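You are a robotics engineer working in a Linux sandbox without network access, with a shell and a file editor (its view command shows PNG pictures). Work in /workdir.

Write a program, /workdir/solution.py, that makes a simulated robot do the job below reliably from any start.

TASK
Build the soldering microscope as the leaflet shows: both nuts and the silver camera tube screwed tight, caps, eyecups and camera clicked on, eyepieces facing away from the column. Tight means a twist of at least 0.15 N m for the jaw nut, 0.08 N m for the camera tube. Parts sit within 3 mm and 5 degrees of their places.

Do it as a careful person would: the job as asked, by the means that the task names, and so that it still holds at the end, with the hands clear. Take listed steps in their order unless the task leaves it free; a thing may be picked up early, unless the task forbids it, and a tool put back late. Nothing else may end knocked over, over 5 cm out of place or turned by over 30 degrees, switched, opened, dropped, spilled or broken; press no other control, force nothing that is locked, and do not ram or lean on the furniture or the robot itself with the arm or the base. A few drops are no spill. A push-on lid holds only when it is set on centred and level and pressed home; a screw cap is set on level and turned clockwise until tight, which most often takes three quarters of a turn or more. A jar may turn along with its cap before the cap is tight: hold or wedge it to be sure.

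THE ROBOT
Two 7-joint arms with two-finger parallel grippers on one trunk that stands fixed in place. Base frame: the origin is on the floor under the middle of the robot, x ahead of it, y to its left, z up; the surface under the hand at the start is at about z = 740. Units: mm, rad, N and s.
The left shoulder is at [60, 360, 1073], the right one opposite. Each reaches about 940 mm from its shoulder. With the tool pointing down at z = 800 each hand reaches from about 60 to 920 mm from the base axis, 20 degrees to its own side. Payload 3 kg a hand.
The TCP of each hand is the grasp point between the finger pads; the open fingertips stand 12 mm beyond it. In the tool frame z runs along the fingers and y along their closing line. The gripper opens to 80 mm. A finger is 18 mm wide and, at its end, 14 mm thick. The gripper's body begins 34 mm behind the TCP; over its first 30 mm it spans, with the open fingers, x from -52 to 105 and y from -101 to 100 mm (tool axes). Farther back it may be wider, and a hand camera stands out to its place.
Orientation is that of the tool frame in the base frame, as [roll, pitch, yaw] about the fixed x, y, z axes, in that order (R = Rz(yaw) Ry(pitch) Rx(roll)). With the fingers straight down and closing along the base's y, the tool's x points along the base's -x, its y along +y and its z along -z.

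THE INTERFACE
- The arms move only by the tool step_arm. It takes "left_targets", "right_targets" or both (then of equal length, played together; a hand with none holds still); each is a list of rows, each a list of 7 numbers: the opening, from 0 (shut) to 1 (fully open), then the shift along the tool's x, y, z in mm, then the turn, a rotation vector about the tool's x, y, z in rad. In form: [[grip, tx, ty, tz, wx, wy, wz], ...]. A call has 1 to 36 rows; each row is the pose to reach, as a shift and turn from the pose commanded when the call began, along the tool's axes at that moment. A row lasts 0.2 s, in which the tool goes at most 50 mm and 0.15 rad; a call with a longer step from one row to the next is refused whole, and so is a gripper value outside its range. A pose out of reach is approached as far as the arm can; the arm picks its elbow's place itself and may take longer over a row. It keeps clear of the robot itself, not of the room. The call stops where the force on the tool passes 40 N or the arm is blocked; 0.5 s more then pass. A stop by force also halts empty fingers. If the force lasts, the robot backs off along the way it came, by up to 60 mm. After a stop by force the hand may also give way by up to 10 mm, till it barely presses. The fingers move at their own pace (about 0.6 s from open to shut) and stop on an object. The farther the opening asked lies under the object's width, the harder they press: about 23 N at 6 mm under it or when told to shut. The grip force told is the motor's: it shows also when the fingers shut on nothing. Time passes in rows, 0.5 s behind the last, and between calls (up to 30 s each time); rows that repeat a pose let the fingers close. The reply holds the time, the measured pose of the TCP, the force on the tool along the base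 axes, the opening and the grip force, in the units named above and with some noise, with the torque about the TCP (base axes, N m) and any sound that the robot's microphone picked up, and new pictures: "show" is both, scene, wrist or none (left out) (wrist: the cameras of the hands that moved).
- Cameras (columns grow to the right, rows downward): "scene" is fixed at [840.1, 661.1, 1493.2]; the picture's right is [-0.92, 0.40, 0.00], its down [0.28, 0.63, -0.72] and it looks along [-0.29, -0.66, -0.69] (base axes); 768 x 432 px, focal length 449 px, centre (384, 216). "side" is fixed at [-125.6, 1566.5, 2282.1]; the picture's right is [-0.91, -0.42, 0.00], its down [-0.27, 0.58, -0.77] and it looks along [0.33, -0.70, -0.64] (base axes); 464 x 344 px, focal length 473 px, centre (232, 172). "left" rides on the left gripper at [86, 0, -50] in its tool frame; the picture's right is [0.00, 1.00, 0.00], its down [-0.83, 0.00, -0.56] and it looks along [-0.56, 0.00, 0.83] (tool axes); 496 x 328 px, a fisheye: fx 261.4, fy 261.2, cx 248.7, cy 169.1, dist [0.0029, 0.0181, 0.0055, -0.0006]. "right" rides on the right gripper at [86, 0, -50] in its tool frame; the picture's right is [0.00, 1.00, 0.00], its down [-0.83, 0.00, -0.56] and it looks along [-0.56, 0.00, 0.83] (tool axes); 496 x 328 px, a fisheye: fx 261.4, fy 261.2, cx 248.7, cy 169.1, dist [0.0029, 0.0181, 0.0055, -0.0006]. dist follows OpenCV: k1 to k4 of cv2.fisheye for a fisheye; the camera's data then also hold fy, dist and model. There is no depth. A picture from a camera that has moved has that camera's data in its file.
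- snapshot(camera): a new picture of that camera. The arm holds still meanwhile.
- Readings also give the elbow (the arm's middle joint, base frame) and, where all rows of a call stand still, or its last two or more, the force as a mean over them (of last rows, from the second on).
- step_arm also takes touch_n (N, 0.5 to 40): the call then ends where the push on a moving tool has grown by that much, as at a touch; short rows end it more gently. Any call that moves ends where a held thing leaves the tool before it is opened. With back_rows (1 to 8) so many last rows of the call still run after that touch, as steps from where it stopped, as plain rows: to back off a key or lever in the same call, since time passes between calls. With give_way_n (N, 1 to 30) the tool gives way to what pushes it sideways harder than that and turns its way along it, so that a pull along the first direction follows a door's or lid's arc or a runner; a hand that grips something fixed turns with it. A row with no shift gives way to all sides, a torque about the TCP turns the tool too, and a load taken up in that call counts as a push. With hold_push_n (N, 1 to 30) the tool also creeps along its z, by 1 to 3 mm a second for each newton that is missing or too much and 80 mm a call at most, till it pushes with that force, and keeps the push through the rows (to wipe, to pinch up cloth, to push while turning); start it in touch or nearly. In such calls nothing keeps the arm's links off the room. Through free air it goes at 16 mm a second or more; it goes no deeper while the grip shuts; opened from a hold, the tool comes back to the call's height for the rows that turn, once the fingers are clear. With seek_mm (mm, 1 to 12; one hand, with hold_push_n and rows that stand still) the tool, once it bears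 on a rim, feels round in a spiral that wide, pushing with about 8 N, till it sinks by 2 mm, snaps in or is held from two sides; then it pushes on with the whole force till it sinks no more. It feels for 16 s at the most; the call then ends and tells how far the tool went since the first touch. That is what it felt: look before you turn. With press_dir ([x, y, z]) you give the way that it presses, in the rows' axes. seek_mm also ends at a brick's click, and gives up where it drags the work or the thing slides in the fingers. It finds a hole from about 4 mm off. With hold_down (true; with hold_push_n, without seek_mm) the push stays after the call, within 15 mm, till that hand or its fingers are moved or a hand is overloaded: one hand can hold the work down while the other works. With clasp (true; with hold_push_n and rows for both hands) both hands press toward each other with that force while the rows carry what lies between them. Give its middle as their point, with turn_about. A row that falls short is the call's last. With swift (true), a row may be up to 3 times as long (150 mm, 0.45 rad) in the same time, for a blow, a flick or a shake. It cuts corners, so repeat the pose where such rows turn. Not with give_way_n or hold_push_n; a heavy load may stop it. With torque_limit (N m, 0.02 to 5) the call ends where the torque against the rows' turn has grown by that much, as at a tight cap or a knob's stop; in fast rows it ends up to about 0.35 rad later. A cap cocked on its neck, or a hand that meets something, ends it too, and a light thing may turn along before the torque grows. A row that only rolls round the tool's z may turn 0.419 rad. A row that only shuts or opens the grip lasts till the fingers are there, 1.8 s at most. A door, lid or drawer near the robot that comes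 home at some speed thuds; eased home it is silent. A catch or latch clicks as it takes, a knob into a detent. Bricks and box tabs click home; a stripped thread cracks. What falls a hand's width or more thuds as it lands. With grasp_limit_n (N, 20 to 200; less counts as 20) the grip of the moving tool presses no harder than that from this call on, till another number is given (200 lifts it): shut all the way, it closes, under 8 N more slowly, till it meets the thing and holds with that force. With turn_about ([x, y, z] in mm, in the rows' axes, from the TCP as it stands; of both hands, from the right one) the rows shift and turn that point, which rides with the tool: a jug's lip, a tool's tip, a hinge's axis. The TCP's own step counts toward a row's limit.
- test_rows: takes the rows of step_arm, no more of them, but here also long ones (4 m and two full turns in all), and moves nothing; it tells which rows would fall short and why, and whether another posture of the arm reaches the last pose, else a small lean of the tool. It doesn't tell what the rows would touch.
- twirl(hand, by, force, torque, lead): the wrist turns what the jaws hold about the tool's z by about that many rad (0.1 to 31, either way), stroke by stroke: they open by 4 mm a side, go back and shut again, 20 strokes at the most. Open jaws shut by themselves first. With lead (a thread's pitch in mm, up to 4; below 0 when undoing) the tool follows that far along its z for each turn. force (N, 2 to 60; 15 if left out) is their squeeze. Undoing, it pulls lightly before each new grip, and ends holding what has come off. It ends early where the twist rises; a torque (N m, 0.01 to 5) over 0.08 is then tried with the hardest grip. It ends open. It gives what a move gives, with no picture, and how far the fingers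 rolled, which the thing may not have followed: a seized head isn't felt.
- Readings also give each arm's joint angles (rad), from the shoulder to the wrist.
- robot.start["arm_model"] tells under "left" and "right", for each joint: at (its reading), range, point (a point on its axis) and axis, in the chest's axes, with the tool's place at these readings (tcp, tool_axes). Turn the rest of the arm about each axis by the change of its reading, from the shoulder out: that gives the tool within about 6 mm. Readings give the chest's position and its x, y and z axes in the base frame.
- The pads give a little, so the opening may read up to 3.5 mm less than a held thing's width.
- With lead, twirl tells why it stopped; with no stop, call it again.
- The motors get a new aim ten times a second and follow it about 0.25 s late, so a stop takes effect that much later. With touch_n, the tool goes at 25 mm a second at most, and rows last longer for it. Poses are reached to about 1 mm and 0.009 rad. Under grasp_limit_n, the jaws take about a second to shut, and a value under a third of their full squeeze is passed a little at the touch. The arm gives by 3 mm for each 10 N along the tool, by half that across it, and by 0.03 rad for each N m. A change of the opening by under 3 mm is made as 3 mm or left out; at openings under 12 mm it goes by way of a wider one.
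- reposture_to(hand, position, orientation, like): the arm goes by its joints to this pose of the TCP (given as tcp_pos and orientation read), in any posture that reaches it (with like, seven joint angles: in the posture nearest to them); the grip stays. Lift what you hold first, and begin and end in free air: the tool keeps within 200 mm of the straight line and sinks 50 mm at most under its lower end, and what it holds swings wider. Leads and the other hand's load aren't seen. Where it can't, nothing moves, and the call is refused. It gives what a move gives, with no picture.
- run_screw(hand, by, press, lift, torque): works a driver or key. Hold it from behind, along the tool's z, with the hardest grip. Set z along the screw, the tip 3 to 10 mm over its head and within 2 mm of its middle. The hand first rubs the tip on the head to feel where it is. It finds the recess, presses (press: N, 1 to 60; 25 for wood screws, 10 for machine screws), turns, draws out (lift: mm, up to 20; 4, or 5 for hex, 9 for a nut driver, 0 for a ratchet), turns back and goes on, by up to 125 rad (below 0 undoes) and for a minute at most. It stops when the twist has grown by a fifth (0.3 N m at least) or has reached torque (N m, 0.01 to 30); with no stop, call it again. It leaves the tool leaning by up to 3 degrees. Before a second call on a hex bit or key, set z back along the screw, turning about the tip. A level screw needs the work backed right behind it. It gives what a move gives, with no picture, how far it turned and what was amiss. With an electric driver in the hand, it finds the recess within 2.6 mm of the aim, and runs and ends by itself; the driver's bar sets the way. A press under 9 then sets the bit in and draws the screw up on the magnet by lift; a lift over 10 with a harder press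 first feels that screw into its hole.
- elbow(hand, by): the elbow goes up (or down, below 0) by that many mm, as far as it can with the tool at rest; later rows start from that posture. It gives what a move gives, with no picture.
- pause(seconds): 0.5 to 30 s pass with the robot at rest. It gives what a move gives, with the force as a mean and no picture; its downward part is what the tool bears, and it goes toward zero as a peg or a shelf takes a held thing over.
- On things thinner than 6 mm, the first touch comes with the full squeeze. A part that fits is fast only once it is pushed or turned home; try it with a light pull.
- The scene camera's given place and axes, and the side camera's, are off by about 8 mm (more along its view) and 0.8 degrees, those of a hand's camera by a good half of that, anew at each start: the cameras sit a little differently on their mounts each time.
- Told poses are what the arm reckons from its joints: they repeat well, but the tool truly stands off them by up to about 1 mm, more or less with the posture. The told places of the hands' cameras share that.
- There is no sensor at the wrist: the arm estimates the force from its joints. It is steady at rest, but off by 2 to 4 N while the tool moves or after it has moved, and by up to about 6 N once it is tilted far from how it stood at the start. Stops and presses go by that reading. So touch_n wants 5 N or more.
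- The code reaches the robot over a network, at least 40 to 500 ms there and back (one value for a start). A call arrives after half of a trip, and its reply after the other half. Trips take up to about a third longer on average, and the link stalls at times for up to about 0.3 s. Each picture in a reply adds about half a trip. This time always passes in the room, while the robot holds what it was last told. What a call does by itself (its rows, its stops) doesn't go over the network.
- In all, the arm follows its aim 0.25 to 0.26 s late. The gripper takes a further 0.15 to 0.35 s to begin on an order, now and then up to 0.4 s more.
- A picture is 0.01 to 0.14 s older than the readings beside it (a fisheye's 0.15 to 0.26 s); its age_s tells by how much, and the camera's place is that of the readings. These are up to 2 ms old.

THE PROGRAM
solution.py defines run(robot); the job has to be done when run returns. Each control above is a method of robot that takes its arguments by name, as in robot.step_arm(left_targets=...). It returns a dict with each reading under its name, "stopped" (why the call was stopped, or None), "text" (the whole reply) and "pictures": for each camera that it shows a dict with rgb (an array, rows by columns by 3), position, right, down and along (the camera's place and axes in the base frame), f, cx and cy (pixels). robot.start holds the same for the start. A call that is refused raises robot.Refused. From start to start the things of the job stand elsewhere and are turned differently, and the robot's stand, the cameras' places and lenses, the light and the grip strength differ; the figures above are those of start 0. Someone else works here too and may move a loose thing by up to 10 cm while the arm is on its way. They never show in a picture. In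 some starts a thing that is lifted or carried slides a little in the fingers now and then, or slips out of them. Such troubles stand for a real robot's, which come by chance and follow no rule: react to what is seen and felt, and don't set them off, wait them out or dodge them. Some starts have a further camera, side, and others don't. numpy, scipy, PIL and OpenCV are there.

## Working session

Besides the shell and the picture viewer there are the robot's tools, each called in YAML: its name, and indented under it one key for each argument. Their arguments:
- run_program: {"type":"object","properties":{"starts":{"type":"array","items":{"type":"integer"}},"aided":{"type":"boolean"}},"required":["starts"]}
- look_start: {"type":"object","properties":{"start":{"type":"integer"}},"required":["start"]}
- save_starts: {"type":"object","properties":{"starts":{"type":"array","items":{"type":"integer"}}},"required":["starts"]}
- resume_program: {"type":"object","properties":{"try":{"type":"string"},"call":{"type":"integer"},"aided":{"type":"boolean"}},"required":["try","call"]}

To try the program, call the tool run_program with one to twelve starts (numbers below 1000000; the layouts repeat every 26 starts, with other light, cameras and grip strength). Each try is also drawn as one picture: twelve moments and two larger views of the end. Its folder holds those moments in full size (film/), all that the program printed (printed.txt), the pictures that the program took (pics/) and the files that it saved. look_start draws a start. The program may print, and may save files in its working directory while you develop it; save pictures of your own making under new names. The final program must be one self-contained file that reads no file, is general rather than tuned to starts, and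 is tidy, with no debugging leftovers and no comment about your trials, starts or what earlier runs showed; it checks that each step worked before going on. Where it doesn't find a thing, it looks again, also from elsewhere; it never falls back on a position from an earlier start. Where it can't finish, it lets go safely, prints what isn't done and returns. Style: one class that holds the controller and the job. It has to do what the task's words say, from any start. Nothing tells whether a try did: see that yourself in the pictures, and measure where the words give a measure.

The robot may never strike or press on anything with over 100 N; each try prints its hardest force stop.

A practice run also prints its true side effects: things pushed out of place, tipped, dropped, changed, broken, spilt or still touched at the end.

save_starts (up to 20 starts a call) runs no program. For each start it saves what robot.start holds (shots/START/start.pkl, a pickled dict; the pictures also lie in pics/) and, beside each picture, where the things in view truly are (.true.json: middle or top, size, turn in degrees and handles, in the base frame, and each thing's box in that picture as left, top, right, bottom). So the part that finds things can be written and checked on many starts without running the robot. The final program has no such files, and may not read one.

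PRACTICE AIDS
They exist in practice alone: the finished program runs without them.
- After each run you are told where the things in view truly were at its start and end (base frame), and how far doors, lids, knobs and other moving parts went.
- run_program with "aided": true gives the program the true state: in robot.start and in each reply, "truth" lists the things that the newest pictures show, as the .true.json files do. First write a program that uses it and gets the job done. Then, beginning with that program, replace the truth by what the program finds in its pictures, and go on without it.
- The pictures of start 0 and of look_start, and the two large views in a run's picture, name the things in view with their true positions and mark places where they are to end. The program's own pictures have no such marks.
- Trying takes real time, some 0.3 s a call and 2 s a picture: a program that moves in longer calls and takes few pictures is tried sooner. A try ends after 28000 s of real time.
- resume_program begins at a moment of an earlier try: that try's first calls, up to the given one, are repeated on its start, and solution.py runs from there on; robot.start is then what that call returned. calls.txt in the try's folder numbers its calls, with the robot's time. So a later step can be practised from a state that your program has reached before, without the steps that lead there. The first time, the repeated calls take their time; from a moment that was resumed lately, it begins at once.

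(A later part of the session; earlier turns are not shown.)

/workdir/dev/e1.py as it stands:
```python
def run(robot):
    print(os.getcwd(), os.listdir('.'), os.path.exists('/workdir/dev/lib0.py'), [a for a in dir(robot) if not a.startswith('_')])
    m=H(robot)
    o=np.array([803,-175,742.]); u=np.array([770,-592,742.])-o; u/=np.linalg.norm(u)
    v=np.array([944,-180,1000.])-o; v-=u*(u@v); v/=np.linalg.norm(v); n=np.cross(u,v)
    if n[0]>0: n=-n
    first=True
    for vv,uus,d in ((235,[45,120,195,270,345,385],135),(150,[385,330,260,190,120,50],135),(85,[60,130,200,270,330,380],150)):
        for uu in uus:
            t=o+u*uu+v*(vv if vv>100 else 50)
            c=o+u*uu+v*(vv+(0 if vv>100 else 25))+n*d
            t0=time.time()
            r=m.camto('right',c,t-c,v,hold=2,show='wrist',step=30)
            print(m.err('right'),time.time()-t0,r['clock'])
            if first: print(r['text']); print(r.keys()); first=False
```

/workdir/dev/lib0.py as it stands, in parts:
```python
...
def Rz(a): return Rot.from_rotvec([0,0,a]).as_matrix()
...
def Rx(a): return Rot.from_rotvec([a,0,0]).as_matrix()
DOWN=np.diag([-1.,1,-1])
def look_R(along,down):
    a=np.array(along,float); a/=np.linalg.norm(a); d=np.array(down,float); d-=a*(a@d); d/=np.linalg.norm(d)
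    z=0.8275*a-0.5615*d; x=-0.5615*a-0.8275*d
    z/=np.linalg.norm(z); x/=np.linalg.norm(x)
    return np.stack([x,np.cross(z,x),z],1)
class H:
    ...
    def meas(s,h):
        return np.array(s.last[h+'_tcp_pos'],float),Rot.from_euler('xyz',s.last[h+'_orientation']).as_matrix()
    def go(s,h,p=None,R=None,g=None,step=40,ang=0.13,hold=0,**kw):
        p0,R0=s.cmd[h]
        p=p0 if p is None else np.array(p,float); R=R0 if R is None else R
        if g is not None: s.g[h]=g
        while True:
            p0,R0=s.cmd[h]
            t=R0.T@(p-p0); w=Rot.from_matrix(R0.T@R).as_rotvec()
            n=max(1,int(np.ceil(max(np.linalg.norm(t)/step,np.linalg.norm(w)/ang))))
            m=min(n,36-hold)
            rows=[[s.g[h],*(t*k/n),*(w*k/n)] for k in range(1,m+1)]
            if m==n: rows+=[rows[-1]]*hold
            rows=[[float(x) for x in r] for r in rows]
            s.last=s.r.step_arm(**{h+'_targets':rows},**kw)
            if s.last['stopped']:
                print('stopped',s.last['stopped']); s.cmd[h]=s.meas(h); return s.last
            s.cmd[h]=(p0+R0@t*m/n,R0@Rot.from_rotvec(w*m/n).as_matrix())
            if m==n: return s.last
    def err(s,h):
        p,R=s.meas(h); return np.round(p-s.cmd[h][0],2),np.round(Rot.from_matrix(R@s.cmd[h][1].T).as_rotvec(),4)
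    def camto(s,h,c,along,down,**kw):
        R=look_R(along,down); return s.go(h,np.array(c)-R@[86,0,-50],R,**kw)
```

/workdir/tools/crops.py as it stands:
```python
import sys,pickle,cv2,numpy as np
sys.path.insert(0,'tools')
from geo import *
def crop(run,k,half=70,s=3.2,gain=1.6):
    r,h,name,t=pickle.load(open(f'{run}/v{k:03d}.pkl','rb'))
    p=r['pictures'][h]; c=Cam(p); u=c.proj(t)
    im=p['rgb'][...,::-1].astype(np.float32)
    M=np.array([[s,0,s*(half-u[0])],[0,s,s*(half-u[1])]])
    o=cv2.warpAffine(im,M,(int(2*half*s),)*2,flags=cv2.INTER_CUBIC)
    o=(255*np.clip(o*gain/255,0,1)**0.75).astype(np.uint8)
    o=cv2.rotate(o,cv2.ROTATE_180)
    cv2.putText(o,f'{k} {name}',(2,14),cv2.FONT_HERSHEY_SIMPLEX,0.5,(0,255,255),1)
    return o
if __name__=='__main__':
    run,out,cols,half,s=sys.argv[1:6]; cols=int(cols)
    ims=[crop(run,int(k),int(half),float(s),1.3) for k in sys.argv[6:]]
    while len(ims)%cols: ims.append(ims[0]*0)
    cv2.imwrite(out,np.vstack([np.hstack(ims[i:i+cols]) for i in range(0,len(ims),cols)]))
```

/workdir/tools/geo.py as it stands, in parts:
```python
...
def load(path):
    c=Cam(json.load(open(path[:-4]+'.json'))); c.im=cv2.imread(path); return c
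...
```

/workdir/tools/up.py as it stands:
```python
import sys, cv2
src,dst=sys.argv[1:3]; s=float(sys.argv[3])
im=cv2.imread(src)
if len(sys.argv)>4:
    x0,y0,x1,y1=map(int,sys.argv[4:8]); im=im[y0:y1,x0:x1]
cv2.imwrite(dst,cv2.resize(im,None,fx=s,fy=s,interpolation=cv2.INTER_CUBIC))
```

View /workdir/view/a.png

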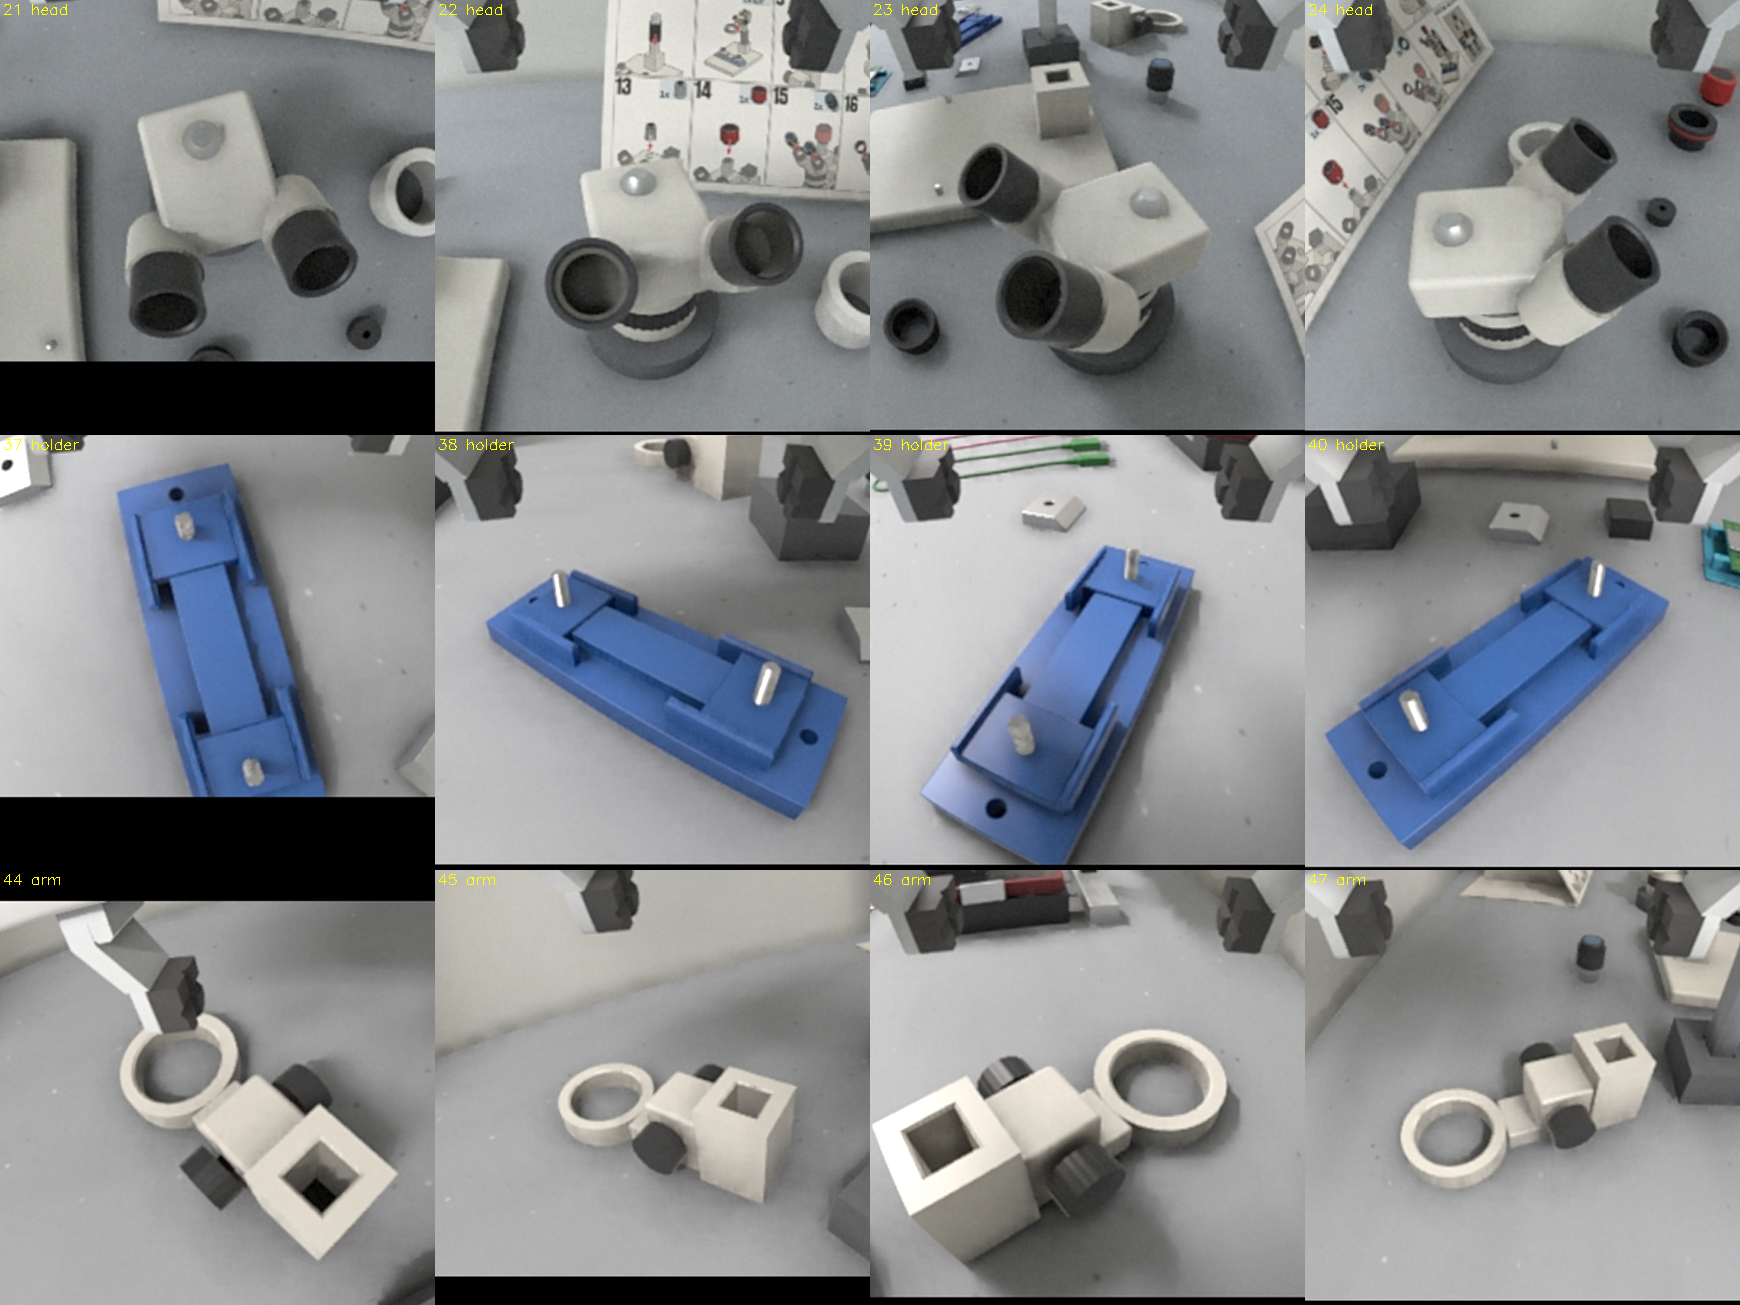

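View /workdir/view/b.png

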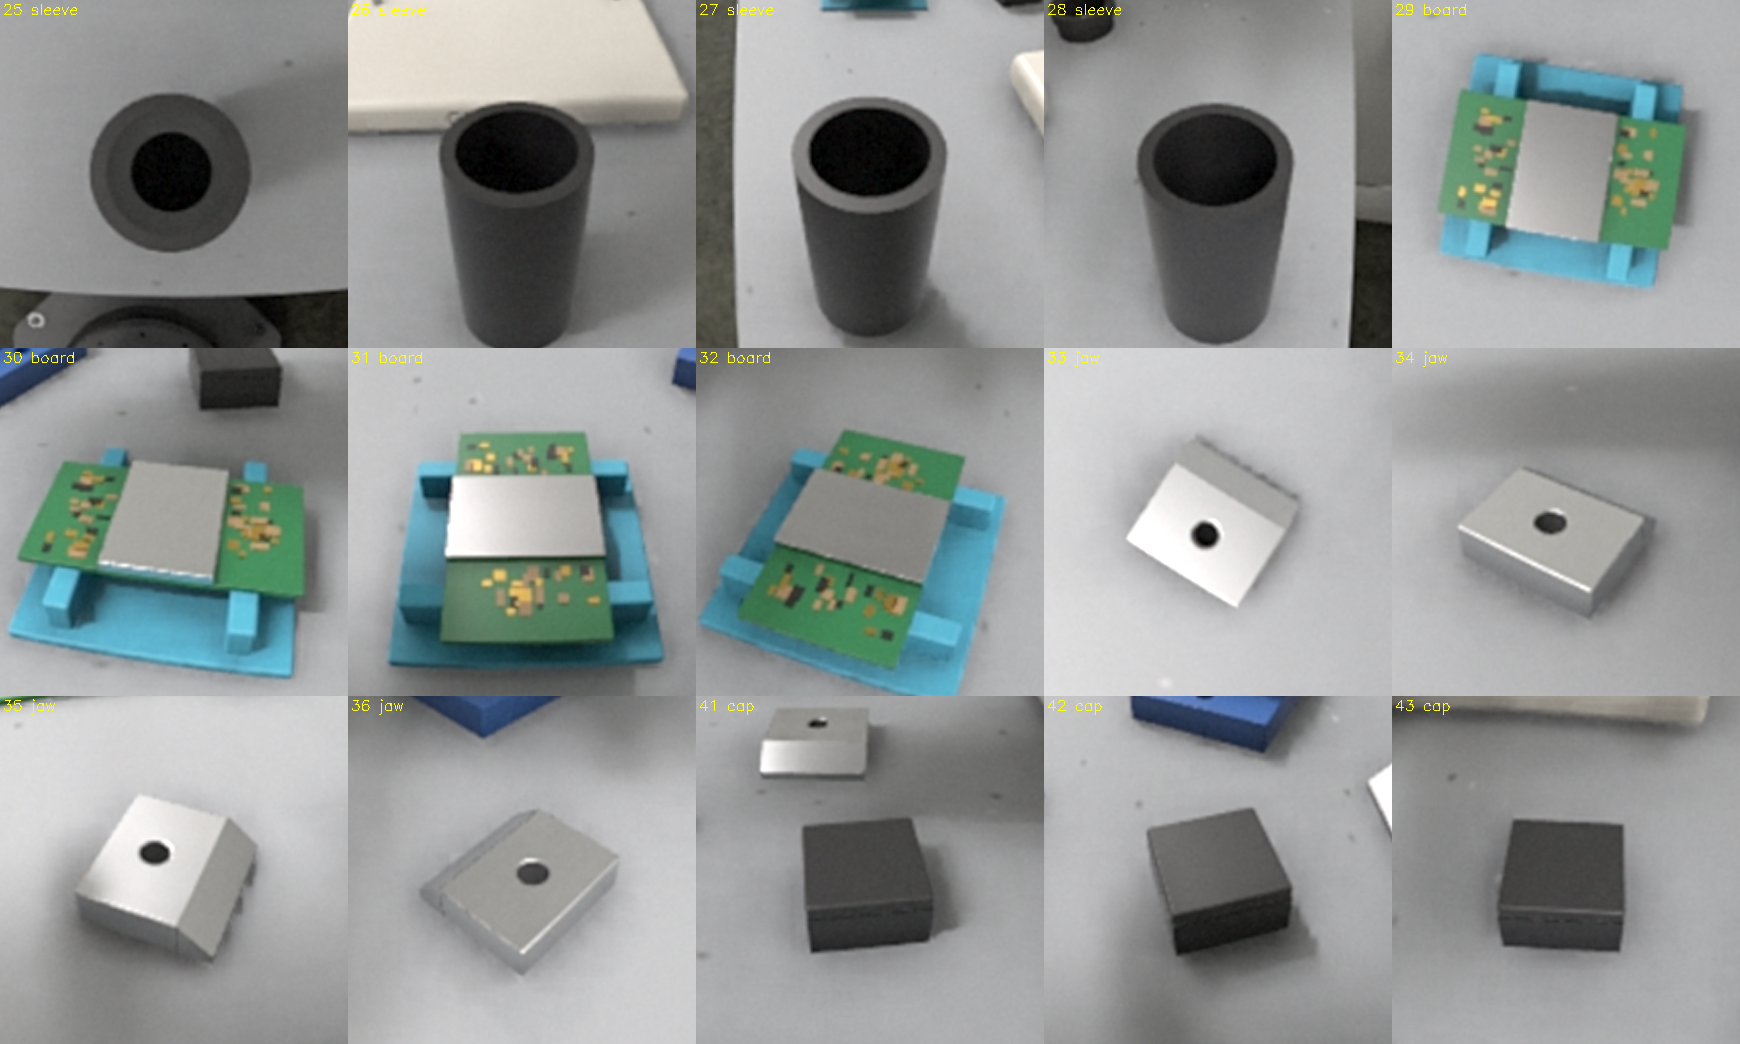

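```bash
cd /workdir; python3 - <<'E'
import pickle,numpy as np,json,glob
from scipy.spatial.transform import Rotation as Rot
np.set_printoptions(precision=3,suppress=True,linewidth=160)
def mount(r,h):
    p=r['pictures'][h]; R=Rot.from_euler('xyz',r[h+'_orientation']).as_matrix()
    return np.r_[R.T@(np.array(p['position'])-r[h+'_tcp_pos']),R.T@p['along'],R.T@p['right']]
for s in range(0,26,4):
    d=pickle.load(open(f'shots/{s}/start.pkl','rb'))
    for h in ('left','right'):
        p=d['pictures'][h]; print(s,h,mount(d,h),p['f'],p['cx'],p['cy'],p['rgb'].shape,p['dist'])
M=[]
for k in range(60):
    r,h,n,t=pickle.load(open(f'runs/004_start0/v{k:03d}.pkl','rb'))
    M.append(mount(r,h))
    if k%4==1 or k in(44,48): print(k,h,r[h+'_tcp_pos'],r[h+'_orientation'],r[h+'_joint angles'])
    if k in(44,48): print(r['text'][:700].split('clock')[0], [l for l in r['text'].split('\n') if not l.startswith(('left_','right_','chest'))])
print(np.mean(M,0),np.std(M,0))
for s in range(26):
    T=json.load(open(f'shots/{s}/pics/000_scene.true.json'))['things']
    o=[]
    for t in T:
        c=t['centre']; d=min(np.hypot(c[0]-60,c[1]-360),np.hypot(c[0]-60,c[1]+360))
        if d>750 or d<290: o.append(f"{t['name']} {c[:2]} {d:.0f}")
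    print(s,o)
E
```

```text
0 left [ 85.9     0.385 -50.3    -0.562   0.      0.827   0.001   1.      0.   ] 261.4 248.7 169.1 (328, 496, 3) [ 0.003  0.018  0.005 -0.001]
0 right [ 85.2     0.395 -49.929  -0.562   0.001   0.827   0.002   1.      0.   ] 261.4 248.7 169.1 (328, 496, 3) [ 0.003  0.018  0.005 -0.001]
4 left [ 86.6    -0.331 -50.3    -0.563   0.001   0.827   0.001   1.     -0.   ] 261.4 248.7 169.1 (328, 496, 3) [ 0.003  0.018  0.005 -0.001]
4 right [ 87.3    -0.231 -49.9    -0.563   0.001   0.827   0.001   1.     -0.   ] 261.4 248.7 169.1 (328, 496, 3) [ 0.003  0.018  0.005 -0.001]
8 left [ 85.799  -0.707 -50.3    -0.561   0.      0.828   0.003   1.      0.001] 261.4 248.7 169.1 (328, 496, 3) [ 0.003  0.018  0.005 -0.001]
8 right [ 86.201  -1.178 -49.599  -0.561   0.001   0.828   0.002   1.      0.   ] 261.4 248.7 169.1 (328, 496, 3) [ 0.003  0.018  0.005 -0.001]
12 left [ 86.6     0.235 -50.1    -0.563  -0.      0.827  -0.      1.      0.   ] 261.4 248.7 169.1 (328, 496, 3) [ 0.003  0.018  0.005 -0.001]
12 right [ 86.604   0.96  -50.027  -0.563  -0.      0.826  -0.      1.      0.   ] 261.4 248.7 169.1 (328, 496, 3) [ 0.003  0.018  0.005 -0.001]
16 left [ 85.9     0.405 -50.5    -0.562  -0.      0.827  -0.001   1.     -0.   ] 261.4 248.7 169.1 (328, 496, 3) [ 0.003  0.018  0.005 -0.001]
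16 right [ 85.2     0.38  -49.7    -0.562  -0.001   0.827  -0.001   1.      0.001] 261.4 248.7 169.1 (328, 496, 3) [ 0.003  0.018  0.005 -0.001]
20 left [ 85.5     0.086 -50.2    -0.563   0.      0.827   0.002   1.      0.001] 261.4 248.7 169.1 (328, 496, 3) [ 0.003  0.018  0.005 -0.001]
20 right [ 85.3    -0.679 -49.8    -0.563   0.001   0.827   0.001   1.     -0.001] 261.4 248.7 169.1 (328, 496, 3) [ 0.003  0.018  0.005 -0.001]
24 left [ 86.899  -0.215 -50.474  -0.562   0.      0.827   0.001   1.      0.   ] 261.4 248.7 169.1 (328, 496, 3) [ 0.003  0.018  0.005 -0.001]
24 right [ 87.003   0.658 -49.6    -0.563   0.002   0.826   0.001   1.     -0.002] 261.4 248.7 169.1 (328, 496, 3) [ 0.003  0.018  0.005 -0.001]
1 right [386.0, -327.4, 820.4] [3.141, 0.278, -3.14] [-0.869, 0.356, 1.223, 2.934, 1.136, -0.456, -0.867]
5 right [478.3, -522.5, 838.4] [-3.14, 0.194, 1.743] [-2.15, -0.564, 1.998, 2.56, 0.88, 0.419, 0.497]
9 right [524.7, -440.4, 823.1] [3.141, 0.189, 1.749] [-1.979, -0.756, 2.012, 2.44, 1.035, 0.569, 0.604]
13 right [521.1, -268.7, 869.3] [3.138, -0.337, -3.138] [-1.847, -0.623, 1.993, 2.21, 0.672, 1.147, -0.314]
17 right [545.1, -188.2, 869.6] [3.142, -0.333, -3.14] [-1.812, -0.733, 2.035, 2.046, 0.766, 1.244, -0.213]
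21 right [723.8, -211.0, 924.2] [3.141, -0.335, 3.142] [-2.379, -1.026, 2.189, 1.189, 0.763, 1.634, -0.134]
25 left [441.0, -44.0, 849.5] [-3.14, -0.335, -3.14] [0.604, 0.473, 0.159, 2.004, 0.195, 0.927, 0.62]
29 left [475.0, 150.9, 811.6] [-3.138, -0.335, -3.142] [-1.707, -0.691, 2.143, 2.227, 0.85, 1.063, -0.173]
33 left [605.7, 397.8, 804.1] [-3.14, -0.335, -3.14] [-0.625, 0.684, 0.593, 1.925, -0.452, 1.03, 0.237]
37 left [589.6, 304.4, 819.2] [-3.138, -0.333, -2.447] [-0.529, 0.565, 0.581, 2.089, -0.11, 0.824, 0.798]
41 left [505.0, 129.1, 810.2] [3.14, 0.276, 3.138] [-1.97, -0.452, 2.616, 2.48, 0.66, 0.066, 0.056]
44 left [798.9, 183.3, 855.5] [-3.07, -0.213, 2.791] [0.115, 1.283, 0.34, 0.548, -0.276, 1.557, -0.056]
 ['clock: 342.4', "left joints allow a turn about the tool's z of: [3.491, -2.094]"]
45 left [728.3, 215.6, 911.3] [-3.105, 0.414, 2.478] [-0.274, 0.539, 0.489, 1.957, -0.002, 0.358, -0.557]
48 left [826.9, 166.4, 946.5] [-3.058, -0.005, 2.283] [0.185, 1.168, 0.147, 0.529, -0.07, 1.503, -0.606]
 ['clock: 369.4', 'left hand out of reach, approached as far as the arm can: row 2 (row 2: the arm is stretched; short by 34.0 mm and 0.0 rad)', "left joints allow a turn about the tool's z of: [3.142, -2.793]", 'stops so far: 1, the hardest at 40 N']
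49 left [790.9, 207.5, 943.7] [-3.044, 0.606, 2.34] [-0.14, 0.621, 0.356, 1.695, 0.538, 0.499, -1.15]
53 left [660.3, 274.8, 932.5] [-3.04, 0.604, 2.342] [-0.173, 0.281, 0.284, 2.187, 0.979, 0.468, -1.588]
57 left [820.6, 380.1, 1066.6] [-3.056, 0.057, 2.288] [-0.059, 1.216, 0.044, 0.12, 0.059, 1.836, -0.885]
[ 85.946   0.271 -50.144  -0.562   0.001   0.827   0.001   1.     -0.   ] [0.569 0.579 0.367 0.001 0.001 0.    0.001 0.    0.001]
0 ['focus arm [817.0, 225.0] 769', 'eyepiece [780.0, 29.0] 792']
1 []
2 ['column cap [729.0, -3.0] 758']
3 ['square column [765.0, 84.0] 757']
4 ['microscope base [727.0, 10.0] 753', 'holder jaw [903.0, 303.0] 845', 'square column [883.0, 158.0] 847', 'ring light [825.0, -347.0] 765', 'microscope head [822.0, -165.0] 787']
5 ['eyepiece [737.0, 24.0] 756', 'column cap [794.0, 29.0] 805']
6 ['square column [838.0, 120.0] 814', 'focus arm [873.0, 263.0] 819', 'ring light [826.0, -403.0] 767', 'eyepiece [846.0, 25.0] 854', 'jaw nut [851.0, -60.0] 846']
7 ['microscope head [785.0, -110.0] 767']
8 ['eyepiece [807.0, 129.0] 782']
9 ['square column [867.0, 146.0] 835', 'focus arm [840.0, 341.0] 780', 'jaw nut [850.0, 16.0] 862']
10 ['square column [779.0, 111.0] 761', 'height sleeve [852.0, 288.0] 795', 'ring light [832.0, -348.0] 772', 'column cap [853.0, 196.0] 810']
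11 ['square column [911.0, 105.0] 888', 'focus arm [877.0, 400.0] 818', 'ring light [857.0, -149.0] 824', 'eyepiece [834.0, -233.0] 784', 'column cap [812.0, 192.0] 771']
12 ['square column [819.0, 186.0] 779', 'microscope head [793.0, -143.0] 764']
13 ['square column [851.0, 61.0] 846', 'focus arm [847.0, 271.0] 792', 'eyepiece [875.0, -60.0] 868']
14 ['microscope base [750.0, 49.0] 757', 'square column [854.0, 196.0] 811', 'focus arm [816.0, 359.0] 756', 'ring light [832.0, -322.0] 773', 'microscope head [812.0, -143.0] 783']
15 ['focus arm [841.0, 105.0] 822']
16 ['height sleeve [849.0, 38.0] 852']
17 ['objective lens [245.0, -205.0] 241']
18 ['holder jaw [848.0, 265.0] 794', 'height sleeve [907.0, 185.0] 865', 'microscope head [842.0, -157.0] 808']
19 []
20 ['holder jaw [341.0, 326.0] 283']
21 ['holder jaw [923.0, 326.0] 864', 'square column [854.0, 117.0] 830', 'height sleeve [834.0, 32.0] 841', 'eyepiece [802.0, -233.0] 753']
22 ['square column [819.0, 146.0] 789', 'focus arm [871.0, 366.0] 811', 'eyepiece [808.0, -32.0] 817']
23 ['focus arm [845.0, 199.0] 801', 'ring light [784.0, -38.0] 792']
24 ['height sleeve [835.0, 179.0] 796', 'focus arm [864.0, 379.0] 804', 'ring light [820.0, -252.0] 768']
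25 ['holder jaw [334.0, 274.0] 287']
```

```bash
cd /workdir; python3 - <<'E'
import pickle,numpy as np,json,glob
from scipy.spatial.transform import Rotation as Rot
np.set_printoptions(precision=2,suppress=True,linewidth=160)
for k in list(range(0,44,2)):
    r,h,n,t=pickle.load(open(f'runs/004_start0/v{k:03d}.pkl','rb'))
    p=r['pictures'][h]; R=Rot.from_euler('xyz',r[h+'_orientation']).as_matrix()
    print(k,h,r[h+'_tcp_pos'],np.array(p['position'])-(r[h+'_tcp_pos']+R@[86,0,-50]),r[h+'_elbow'],p['age_s'])
for s in range(0,26,3):
    r=pickle.load(open(f'shots/{s}/start.pkl','rb'))
    for h in ('left','right'):
        p=r['pictures'][h]; R=Rot.from_euler('xyz',r[h+'_orientation']).as_matrix()
        print(s,h,r[h+'_tcp_pos'],np.array(p['position'])-(r[h+'_tcp_pos']+R@[86,0,-50]), np.array(r['arm_model'][h]['tcp'])+r['chest position']-r[h+'_tcp_pos'],r['chest position'])
E
```

```text
0 right [449.3, -327.3, 834.5] [ 1.03  0.42 -0.26] [195.1, -352.9, 1370.1] 0.236
2 right [388.4, -307.6, 804.8] [ 1.14  0.01 -0.45] [174.0, -354.8, 1379.1] 0.209
4 right [527.8, -480.4, 809.8] [0.88 0.18 0.11] [268.9, -254.9, 1300.0] 0.207
6 right [588.3, -427.1, 809.2] [ 0.73  0.28 -0.22] [299.9, -245.0, 1262.9] 0.234
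8 right [524.7, -414.4, 822.7] [ 1.14  0.11 -0.45] [208.0, -453.9, 1349.1] 0.22
10 right [728.0, -347.0, 864.6] [ 0.93  0.43 -0.42] [344.1, -248.1, 1188.1] 0.219
12 right [662.7, -350.3, 847.0] [ 0.82  0.04 -0.36] [279.0, -247.0, 1286.9] 0.232
14 right [470.9, -268.4, 806.8] [ 0.72  0.47 -0.36] [172.0, -196.9, 1333.1] 0.209
16 right [457.1, -276.0, 820.9] [ 0.64  0.64 -0.24] [62.1, -65.1, 1214.0] 0.238
18 right [495.3, -188.9, 806.8] [ 0.84  0.43 -0.38] [139.1, -142.9, 1304.0] 0.217
20 right [479.0, -179.4, 839.8] [ 0.87  0.39 -0.06] [39.1, -63.0, 1208.0] 0.23
22 right [648.7, -211.1, 930.7] [ 0.82  0.17 -0.26] [172.9, -159.0, 1303.8] 0.236
24 right [658.1, -208.8, 932.3] [ 1.21  0.81 -0.66] [187.8, -100.1, 1223.0] 0.226
26 left [383.8, -44.0, 863.6] [0.12 0.53 0.22] [169.0, 248.1, 1360.1] 0.185
28 left [377.8, -58.0, 862.9] [0.54 0.99 0.34] [61.1, 166.0, 1336.0] 0.178
30 left [426.1, 150.3, 808.6] [0.12 0.83 0.34] [82.1, 141.9, 1315.1] 0.18
32 left [414.4, 130.8, 806.6] [0.35 0.86 0.44] [219.0, 330.0, 1356.9] 0.182
34 left [556.4, 397.7, 801.1] [0.1  0.72 0.12] [252.1, 418.0, 1331.0] 0.191
36 left [544.1, 378.4, 799.6] [0.28 0.88 0.25] [241.9, 437.0, 1333.1] 0.186
38 left [537.0, 263.2, 829.5] [0.17 0.68 0.43] [234.1, 386.1, 1348.1] 0.191
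40 left [540.4, 258.8, 828.4] [0.31 1.   0.36] [232.9, 382.1, 1349.1] 0.164
42 left [495.6, 145.4, 808.7] [ 0.65 -0.06  0.04] [113.8, 111.0, 1277.0] 0.175
0 left [480.6, 65.3, 1043.7] [0.1  0.39 0.3 ] [ 0.1 -0.3  0.1] [0.1, -0.2, 1073.1]
0 right [560.9, -318.2, 1078.3] [ 0.8   0.39 -0.07] [ 0.1 -0.2  0.2] [0.1, -0.2, 1073.1]
3 left [503.8, 108.1, 1088.5] [ 0.4  -0.56  0.3 ] [0.2 0.  0.2] [0.1, 0.0, 1073.1]
3 right [422.4, -326.4, 1089.1] [-0.1  -0.94 -0.1 ] [0.  0.3 0.2] [0.1, 0.0, 1073.1]
6 left [563.0, 35.2, 1058.7] [ 0.2  -0.48  0.4 ] [ 0.1  0.1 -0.1] [0.1, -0.0, 1072.9]
6 right [547.7, -380.6, 1058.0] [-0.3  -0.91 -0.4 ] [ 0.2  0.  -0.2] [0.1, -0.0, 1072.9]
9 left [498.5, 186.8, 1057.6] [-0.1   0.69  0.  ] [0.2 0.2 0. ] [0.1, 0.1, 1073.1]
9 right [527.7, -322.7, 1073.4] [ 0.4   0.78 -0.6 ] [ 0.2  0.2 -0.1] [0.1, 0.1, 1073.1]
12 left [560.5, 134.5, 1031.2] [-0.6   0.24  0.1 ] [ 0.1  0.1 -0.1] [-0.0, 0.1, 1073.0]
12 right [523.1, -265.5, 1010.9] [-0.6   0.96  0.03] [0.  0.  0.2] [-0.0, 0.1, 1073.0]
15 left [627.3, 215.6, 1043.1] [ 2.4  -0.72 -2.6 ] [0.2 0.1 0.2] [0.1, 0.2, 1073.1]
15 right [488.5, -197.9, 996.1] [-0.3  -0.84 -0.4 ] [ 0.   0.2 -0. ] [0.1, 0.2, 1073.1]
18 left [537.1, 207.6, 1078.5] [ 0.3  -0.37  0.  ] [-0.1  0.2 -0.1] [-0.0, 0.0, 1073.0]
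18 right [612.8, -270.1, 1082.2] [ 0.6  -1.19 -0.5 ] [0.3 0.  0. ] [-0.0, 0.0, 1073.0]
21 left [588.8, 135.0, 1052.5] [-0.    0.73  0.4 ] [0.  0.2 0. ] [0.0, 0.0, 1073.1]
21 right [549.9, -282.7, 1005.5] [ 0.6   0.22 -0.2 ] [0.1 0.2 0.2] [0.0, 0.0, 1073.1]
24 left [519.6, 226.7, 1057.6] [-0.9  -0.21  0.47] [-0.2 -0.2 -0.1] [-0.0, -0.1, 1072.9]
24 right [543.2, -223.2, 1086.2] [-1.    0.66 -0.4 ] [ 0.  -0.1 -0.2] [-0.0, -0.1, 1072.9]
```

```bash
cd /workdir; python3 - <<'E'
import re
s=open('dev/lib0.py').read()
s=s.replace("""            if m==n: return s.last
""","""            if 'out of reach' in s.last['text'] or np.linalg.norm(s.meas(h)[0]-s.cmd[h][0])>5:
                print('short',[l for l in s.last['text'].split('\\n') if 'reach' in l or 'command' in l]); s.cmd[h]=s.meas(h); return s.last
            if m==n: return s.last
""")
open('dev/lib0.py','w').write(s)
import json
for t in json.load(open('shots/19/pics/000_scene.true.json'))['things']: print(t['name'],t['centre'],t['yaw'])
E
cat > dev/e3.py <<'E'
def run(robot):
    m=H(robot)
    T={}
    for t in robot.start['truth']: T.setdefault(t['name'],[]).append(t)
    tall=[]
    for n,r in (('square column',18),('microscope head',70),('height sleeve',22),('focus arm',90),('eyepiece',17)):
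        for t in T[n]: tall.append((t['centre'][:2],r,t['foot_top_z'][1]))
    b=np.array(T['microscope base'][0]['centre']); tall.append((b[:2]+[90,0],32,810))
    def clear(p,R):
        g=np.array([[x,y,z] for x in (-52,0,50,105) for y in np.linspace(-101,101,9) for z in (-34,-64,-100,-150,-200,-260) if x<40 or abs(y)<40]+[[x,y,z] for x in(-9,9) for y in (-55,-40,40,55) for z in (12,-10)])
        q=p+g@R.T
        if q[:,2].min()<782 or q[:,1].min()<-520: return False
        if ((q[:,1]<-80)&(q[:,0]>700+0.5*(q[:,2]-740))).any(): return False
        for c,r,t in tall:
            if ((np.hypot(*(q[:,:2]-c).T)<r+22)&(q[:,2]<t+12)).any(): return False
        return True
    C=lambda n,i=0: np.array(T[n][i]['centre'],float)
    k=[0]
    def save(r,h,name,t):
        pickle.dump((dict(r),h,name,np.array(t,float)),open(f'v{k[0]:03d}.pkl','wb')); k[0]+=1
    std=((0,0),(0,45),(70,45),(-70,45))
    parts=[('right','head',C('microscope head')+[0,0,10],170,((0,70),(70,65),(-80,65),(-45,65),(30,20))),
      ('right','eyep',C('eyepiece',1 if C('eyepiece',1)[1]<C('eyepiece',0)[1] else 0),115,((0,15),(0,60),(60,55),(-60,55))),
      ('right','base',b+[0,0,-20],260,((0,10),(40,40))),
      ('left','socket',b+[90,0,25],140,std),('left','base',b+[0,0,-20],240,((0,10),(-70,30),(50,30),(0,50))),('left','pin',b+[-10,66,-15],120,((0,55),(-60,55))),
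      ('left','column',C('square column')+[0,0,90],125,((0,10),(0,50),(-70,50),(50,60))),('left','block',C('square column')+[0,0,-70],190,((0,50),(-70,50),(50,60))),
      ('left','arm',C('focus arm'),170,((0,15),(0,60),(60,60),(-60,60))),('left','holder',C('board holder'),150,((0,70),(-70,65)))]
    prev='right'
    m.go('left',[400,380,1080])
    for h,name,t,d,views in parts:
        if h!=prev: m.go('right',[450,-380,1080],DOWN); prev=h
        for yaw,el in views:
            ok=False
            for dd in (0,20,45,80):
                for dy in (0,15,-15,30,-30):
                    for off in (5,-10,20):
                        Z=Rz(np.radians(yaw+dy))
                        a=Z@[np.sin(np.radians(el)),0,-np.cos(np.radians(el))]
                        R=look_R(Z@[np.sin(np.radians(el+off)),0,-np.cos(np.radians(el+off))],Z@[1,0,1.])
                        p=t-a*(d+dd)-R@[86,0,-50]
                        w=p-R[:,2]*207-[60,360 if h=='left' else -360,1073]
                        if clear(p,R) and np.linalg.norm(w)<760: ok=True; break
                    if ok: break
                if ok: break
            if not ok: print('skip',name,yaw,el); continue
            c=m.cmd[h][0]
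            m.go(h,[c[0],c[1],max(c[2],1000)],step=50)
            m.go(h,[p[0],p[1],max(p[2],1000)],R,step=50,ang=0.149)
            r=m.go(h,p,R,hold=2,show='wrist',step=50)
            save(r,h,name,t); print(k[0]-1,name,yaw+dy,el,dd)
    c=m.cmd['left'][0]; m.go('left',[c[0],c[1],1050])
    for yaw,g in ((0,1),(90,1),(-90,1),(45,0.4),(-90,0)):
        m.go('left',[520,130,1080],Rz(np.radians(yaw))@DOWN,g=g,hold=4)
        r=m.camto('right',[520,-110,1090],[0,1,0.05],[0,0,1],hold=2,show='wrist'); save(r,'right','hand',[520,130,1130])
        r=robot.snapshot(camera='left'); save(r,'left','fingers',[520,130,1080]); print(k[0]-2,'hand',yaw,g)
    m.go('left',[520,130,1080],Rx(-1.1)@DOWN,g=1,hold=4)
    r=robot.snapshot(camera='right'); save(r,'right','hand',[520,150,1100])
    print(r['text'])
E
cat dev/lib0.py dev/e3.py > solution.py
```

```text
microscope base [535.0, 26.0, 775.0] -90.0
board holder [461.0, 275.0, 758.0] -78.0
phone circuit board [352.0, 141.0, 754.0] -84.0
holder jaw [324.0, 239.0, 745.0] -17.0
holder jaw [437.0, 454.0, 745.0] -137.0
square column [565.0, 203.0, 845.0] -59.0
height sleeve [737.0, 229.0, 775.0] -165.0
focus arm [567.0, 427.0, 769.0] 175.0
ring light [469.0, -404.0, 758.0] -10.0
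objective lens [383.0, -342.0, 754.0] -156.0
microscope head [626.0, -156.0, 806.0] -96.0
eyepiece [354.0, -253.0, 763.0] -154.0
eyepiece [494.0, -301.0, 763.0] -149.0
jaw nut [323.0, 25.0, 747.0] -166.0
jaw nut [371.0, -49.0, 747.0] -168.0
column cap [729.0, 101.0, 748.0] -37.0
```

run_program:
  starts: [19]
  aided: true

```text
start 19: the program ran to its end; ended at 209 s after 122 calls; force stops 0; side effects: none; picture: runs/005_start19/film.png
truly, at the start (base frame, mm): microscope base middle [535.0, 26.0, 775.0], turned -90.0 degrees; board holder middle [461.0, 275.0, 758.0], turned -78.0 degrees; phone circuit board middle [352.0, 141.0, 754.0], turned -84.0 degrees; holder jaw middle [324.0, 239.0, 745.0], turned -17.0 degrees; holder jaw middle [437.0, 454.0, 745.0], turned -137.0 degrees; square column middle [565.0, 203.0, 845.0], turned -59.0 degrees; height sleeve middle [737.0, 229.0, 775.0], turned -165.0 degrees; focus arm middle [567.0, 427.0, 769.0], turned 175.0 degrees; ring light middle [469.0, -404.0, 758.0], turned -10.0 degrees; objective lens middle [383.0, -342.0, 754.0], turned -156.0 degrees; microscope head middle [626.0, -156.0, 806.0], turned -96.0 degrees; eyepiece middle [354.0, -253.0, 763.0], turned -154.0 degrees; eyepiece middle [494.0, -301.0, 763.0], turned -149.0 degrees; jaw nut middle [323.0, 25.0, 747.0], turned -166.0 degrees; jaw nut middle [371.0, -49.0, 747.0], turned -168.0 degrees; column cap middle [729.0, 101.0, 748.0], turned -37.0 degrees
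truly, at the end (base frame, mm): microscope base middle [535.0, 26.0, 775.0], turned -90.0 degrees; board holder middle [461.0, 275.0, 758.0], turned -78.0 degrees; phone circuit board middle [352.0, 141.0, 754.0], turned -84.0 degrees; holder jaw middle [324.0, 239.0, 745.0], turned -17.0 degrees; holder jaw middle [437.0, 454.0, 745.0], turned -137.0 degrees; square column middle [565.0, 203.0, 845.0], turned -59.0 degrees; height sleeve middle [737.0, 229.0, 775.0], turned -165.0 degrees; focus arm middle [567.0, 427.0, 769.0], turned 175.0 degrees; ring light middle [469.0, -404.0, 758.0], turned -10.0 degrees; objective lens middle [383.0, -342.0, 754.0], turned -156.0 degrees; microscope head middle [626.0, -156.0, 806.0], turned -96.0 degrees; eyepiece middle [354.0, -253.0, 763.0], turned -154.0 degrees; eyepiece middle [494.0, -301.0, 763.0], turned -149.0 degrees; jaw nut middle [323.0, 25.0, 747.0], turned -166.0 degrees; jaw nut middle [371.0, -49.0, 747.0], turned -168.0 degrees; column cap middle [729.0, 101.0, 748.0], turned -37.0 degrees
rt by 28.0 mm and 0.14 rad)']
short ['right hand out of reach, approached as far as the arm can: row 1 (row 1: joint 6, 7 at its end (1 is at the shoulder); short by 20.0 mm and 0.087 rad)']
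5 eyep 0 15 45
short ['right hand out of reach, approached as far as the arm can: row 4 (row 4: joint 6, 7 at its end (1 is at the shoulder); short by 39.0 mm and 0.052 rad)']
stopped stopped in row 5 (right hand): the arm was blocked (forearm on something outside); the commanded pose is now the measured one
6 eyep 0 60 0
stopped stopped in row 3 (right hand): the arm was blocked (forearm on something outside); the commanded pose is now the measured one
stopped stopped in row 3 (right hand): the arm was blocked (forearm on something outside); the commanded pose is now the measured one
stopped stopped in row 6 (right hand): the arm was blocked (forearm on something outside); the commanded pose is now the measured one
7 eyep 60 55 0
stopped stopped in row 2 (right hand): the arm was blocked (forearm on something outside); the commanded pose is now the measured one
8 eyep -60 55 0
9 base 0 10 0
10 base 40 40 0
stopped stopped in row 9 (right hand): the arm was blocked (forearm on something outside); the commanded pose is now the measured one
11 socket 15 0 0
12 socket 0 45 0
13 socket 70 45 0
14 socket -70 45 0
15 base 0 10 0
16 base -70 30 0
17 base 50 30 0
18 base 0 50 0
19 pin 15 55 0
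20 pin -60 55 0
21 column 0 10 0
22 column 0 50 0
23 column -70 50 0
24 column 50 60 0
25 block 0 50 0
26 block -70 50 0
27 block 50 60 0
28 arm 0 15 0
29 arm 0 60 0
30 arm 60 60 0
31 arm -60 60 0
32 holder 0 70 0
33 holder -70 65 0
stopped stopped in row 3 (right hand): the arm was blocked (forearm on something outside); the commanded pose is now the measured one
34 hand 0 1
stopped stopped in row 3 (right hand): the arm was blocked (forearm on something outside); the commanded pose is now the measured one
36 hand 90 1
short ['left hand out of reach, approached as far as the arm can: row 8 (row 8: joint 2, 7 at its end (1 is at the shoulder); short by 0.0 mm and 0.087 rad)']
stopped stopped in row 2 (right hand): the arm was blocked (forearm on something outside); the commanded pose is now the measured one
38 hand -90 1
stopped stopped in row 2 (right hand): the arm was blocked (forearm on something outside); the commanded pose is now the measured one
40 hand 45 0.4
stopped stopped in row 3 (right hand): the arm was blocked; the commanded pose is now the measured one
42 hand -90 0
taken
```

```bash
cd /workdir; head -c 1500 runs/005_start19/printed.txt; python3 - <<'E'
import pickle
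for k in list(range(0,12))+[34,36,42]:
    r,h,n,t=pickle.load(open(f'runs/005_start19/v{k:03d}.pkl','rb'))
    print(k,h,r['right_tcp_pos'],r['right_orientation'],r['right_joint angles'],r['right_elbow'])
E
python3 tools/crops.py runs/005_start19 view/a.png 5 130 1.35 0 1 2 3 4 11 12 13 14 19 21 22 23 24 25 28 29 30 32 33; python3 tools/up.py runs/005_start19/film.png view/b.png 0.7
```

```text
short ['right hand out of reach, approached as far as the arm can: row 2 (row 2: joint 6 at its end (1 is at the shoulder); short by 19.0 mm and 0.0 rad)']
0 head 0 70 0
short ['right hand out of reach, approached as far as the arm can: row 7 (row 7: joint 1, 3, 6 at its end (1 is at the shoulder); short by 8.0 mm and 0.122 rad)']
short ['right hand out of reach, approached as far as the arm can: row 1 (row 1: joint 1, 3, 6 at its end (1 is at the shoulder); short by 18.0 mm and 0.087 rad)']
1 head 70 65 0
short ['right hand out of reach, approached as far as the arm can: row 6 (row 6: joint 6, 7 at its end (1 is at the shoulder); short by 6.0 mm and 0.14 rad)']
short ['right hand out of reach, approached as far as the arm can: row 1 (row 1: joint 6, 7 at its end (1 is at the shoulder); short by 9.0 mm and 0.122 rad)']
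2 head -80 65 0
short ['right hand out of reach, approached as far as the arm can: row 1 (row 1: joint 6, 7 at its end (1 is at the shoulder); short by 7.0 mm and 0.122 rad)']
short ['right hand out of reach, approached as far as the arm can: row 1 (row 1: joint 6, 7 at its end (1 is at the shoulder); short by 11.0 mm and 0.105 rad)']
3 head -45 65 0
short ['right hand out of reach, approached as far as the arm can: row 1 (row 1: joint 6, 7 at its end (1 is at the shoulder); short by 7.0 mm and 0.14 rad)']
short ['right hand out of reach, approached as far as the arm can: row 1 (row 1: joint 6, 7 at its end (1 is at the shoulder); short by 10.0 mm and 0.105 rad0 right [555.9, -156.4, 936.1] [-3.133, 0.972, -3.136] [-1.389, -0.791, 1.866, 2.67, -0.08, -0.572, 0.977] [94.1, -108.0, 1278.0]
1 right [590.7, -189.4, 991.0] [-3.058, 0.712, -2.236] [-2.838, -0.267, 2.82, 2.145, -1.829, -0.576, 1.185] [220.0, -337.0, 1357.2]
2 right [598.1, -162.8, 996.7] [-3.117, 0.722, -2.992] [-1.583, -0.73, 1.602, 2.199, -1.593, -0.571, 2.058] [144.8, -147.8, 1307.0]
3 right [596.8, -163.1, 996.6] [-3.128, 0.728, -3.023] [-1.569, -0.747, 1.59, 2.206, -1.585, -0.572, 2.086] [142.0, -144.1, 1304.1]
4 right [597.7, -164.4, 995.5] [-3.122, 0.719, -3.002] [-1.587, -0.723, 1.607, 2.201, -1.597, -0.567, 2.061] [145.9, -150.0, 1308.0]
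5 right [593.3, -174.8, 990.7] [-3.138, 0.682, -3.005] [-1.623, -0.682, 1.632, 2.197, -1.655, -0.571, 2.073] [153.0, -162.3, 1315.0]
6 right [500.8, -297.9, 864.1] [-3.124, 0.555, -3.127] [-1.246, 0.38, 1.197, 2.59, -2.122, 0.318, 1.88] [179.0, -473.1, 1354.8]
7 right [498.7, -297.6, 888.0] [-3.102, 0.48, -2.45] [-1.328, 0.326, 1.136, 2.707, -1.136, -0.072, 0.202] [165.1, -471.8, 1361.0]
8 right [497.0, -305.3, 821.9] [3.14, 0.449, 2.091] [-2.075, -0.337, 2.265, 2.608, -0.77, 0.248, 2.028] [189.9, -256.1, 1354.2]
9 right [554.7, 25.8, 936.1] [3.142, -0.333, 3.141] [-1.962, -0.668, 2.423, 1.597, 0.593, 1.381, 0.288] [204.1, -154.9, 1281.9]
10 right [478.4, -21.3, 921.0] [-3.138, 0.189, -2.445] [-1.66, -0.197, 2.363, 2.384, 0.305, 0.443, -0.236] [128.0, -246.0, 1371.0]
11 left [457.8, -256.6, 1022.3] [3.135, 0.061, -2.894] [-2.105, 0.529, 2.367, 2.604, -0.456, 0.92, 0.353] [54.0, -483.1, 1376.1]
34 right [465.0, -233.8, 1031.6] [3.079, 0.141, -2.777] [-2.105, 0.529, 2.388, 2.615, -0.394, 0.822, 0.216] [54.1, -480.9, 1375.9]
36 right [469.0, -218.8, 1039.7] [3.049, 0.201, -2.702] [-2.058, 0.55, 2.356, 2.615, -0.386, 0.773, 0.148] [58.0, -489.0, 1372.9]
42 right [477.0, -195.1, 1050.7] [3.009, 0.298, -2.581] [-2.016, 0.548, 2.339, 2.611, -0.307, 0.679, -0.014] [64.3, -490.0, 1373.0]
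```

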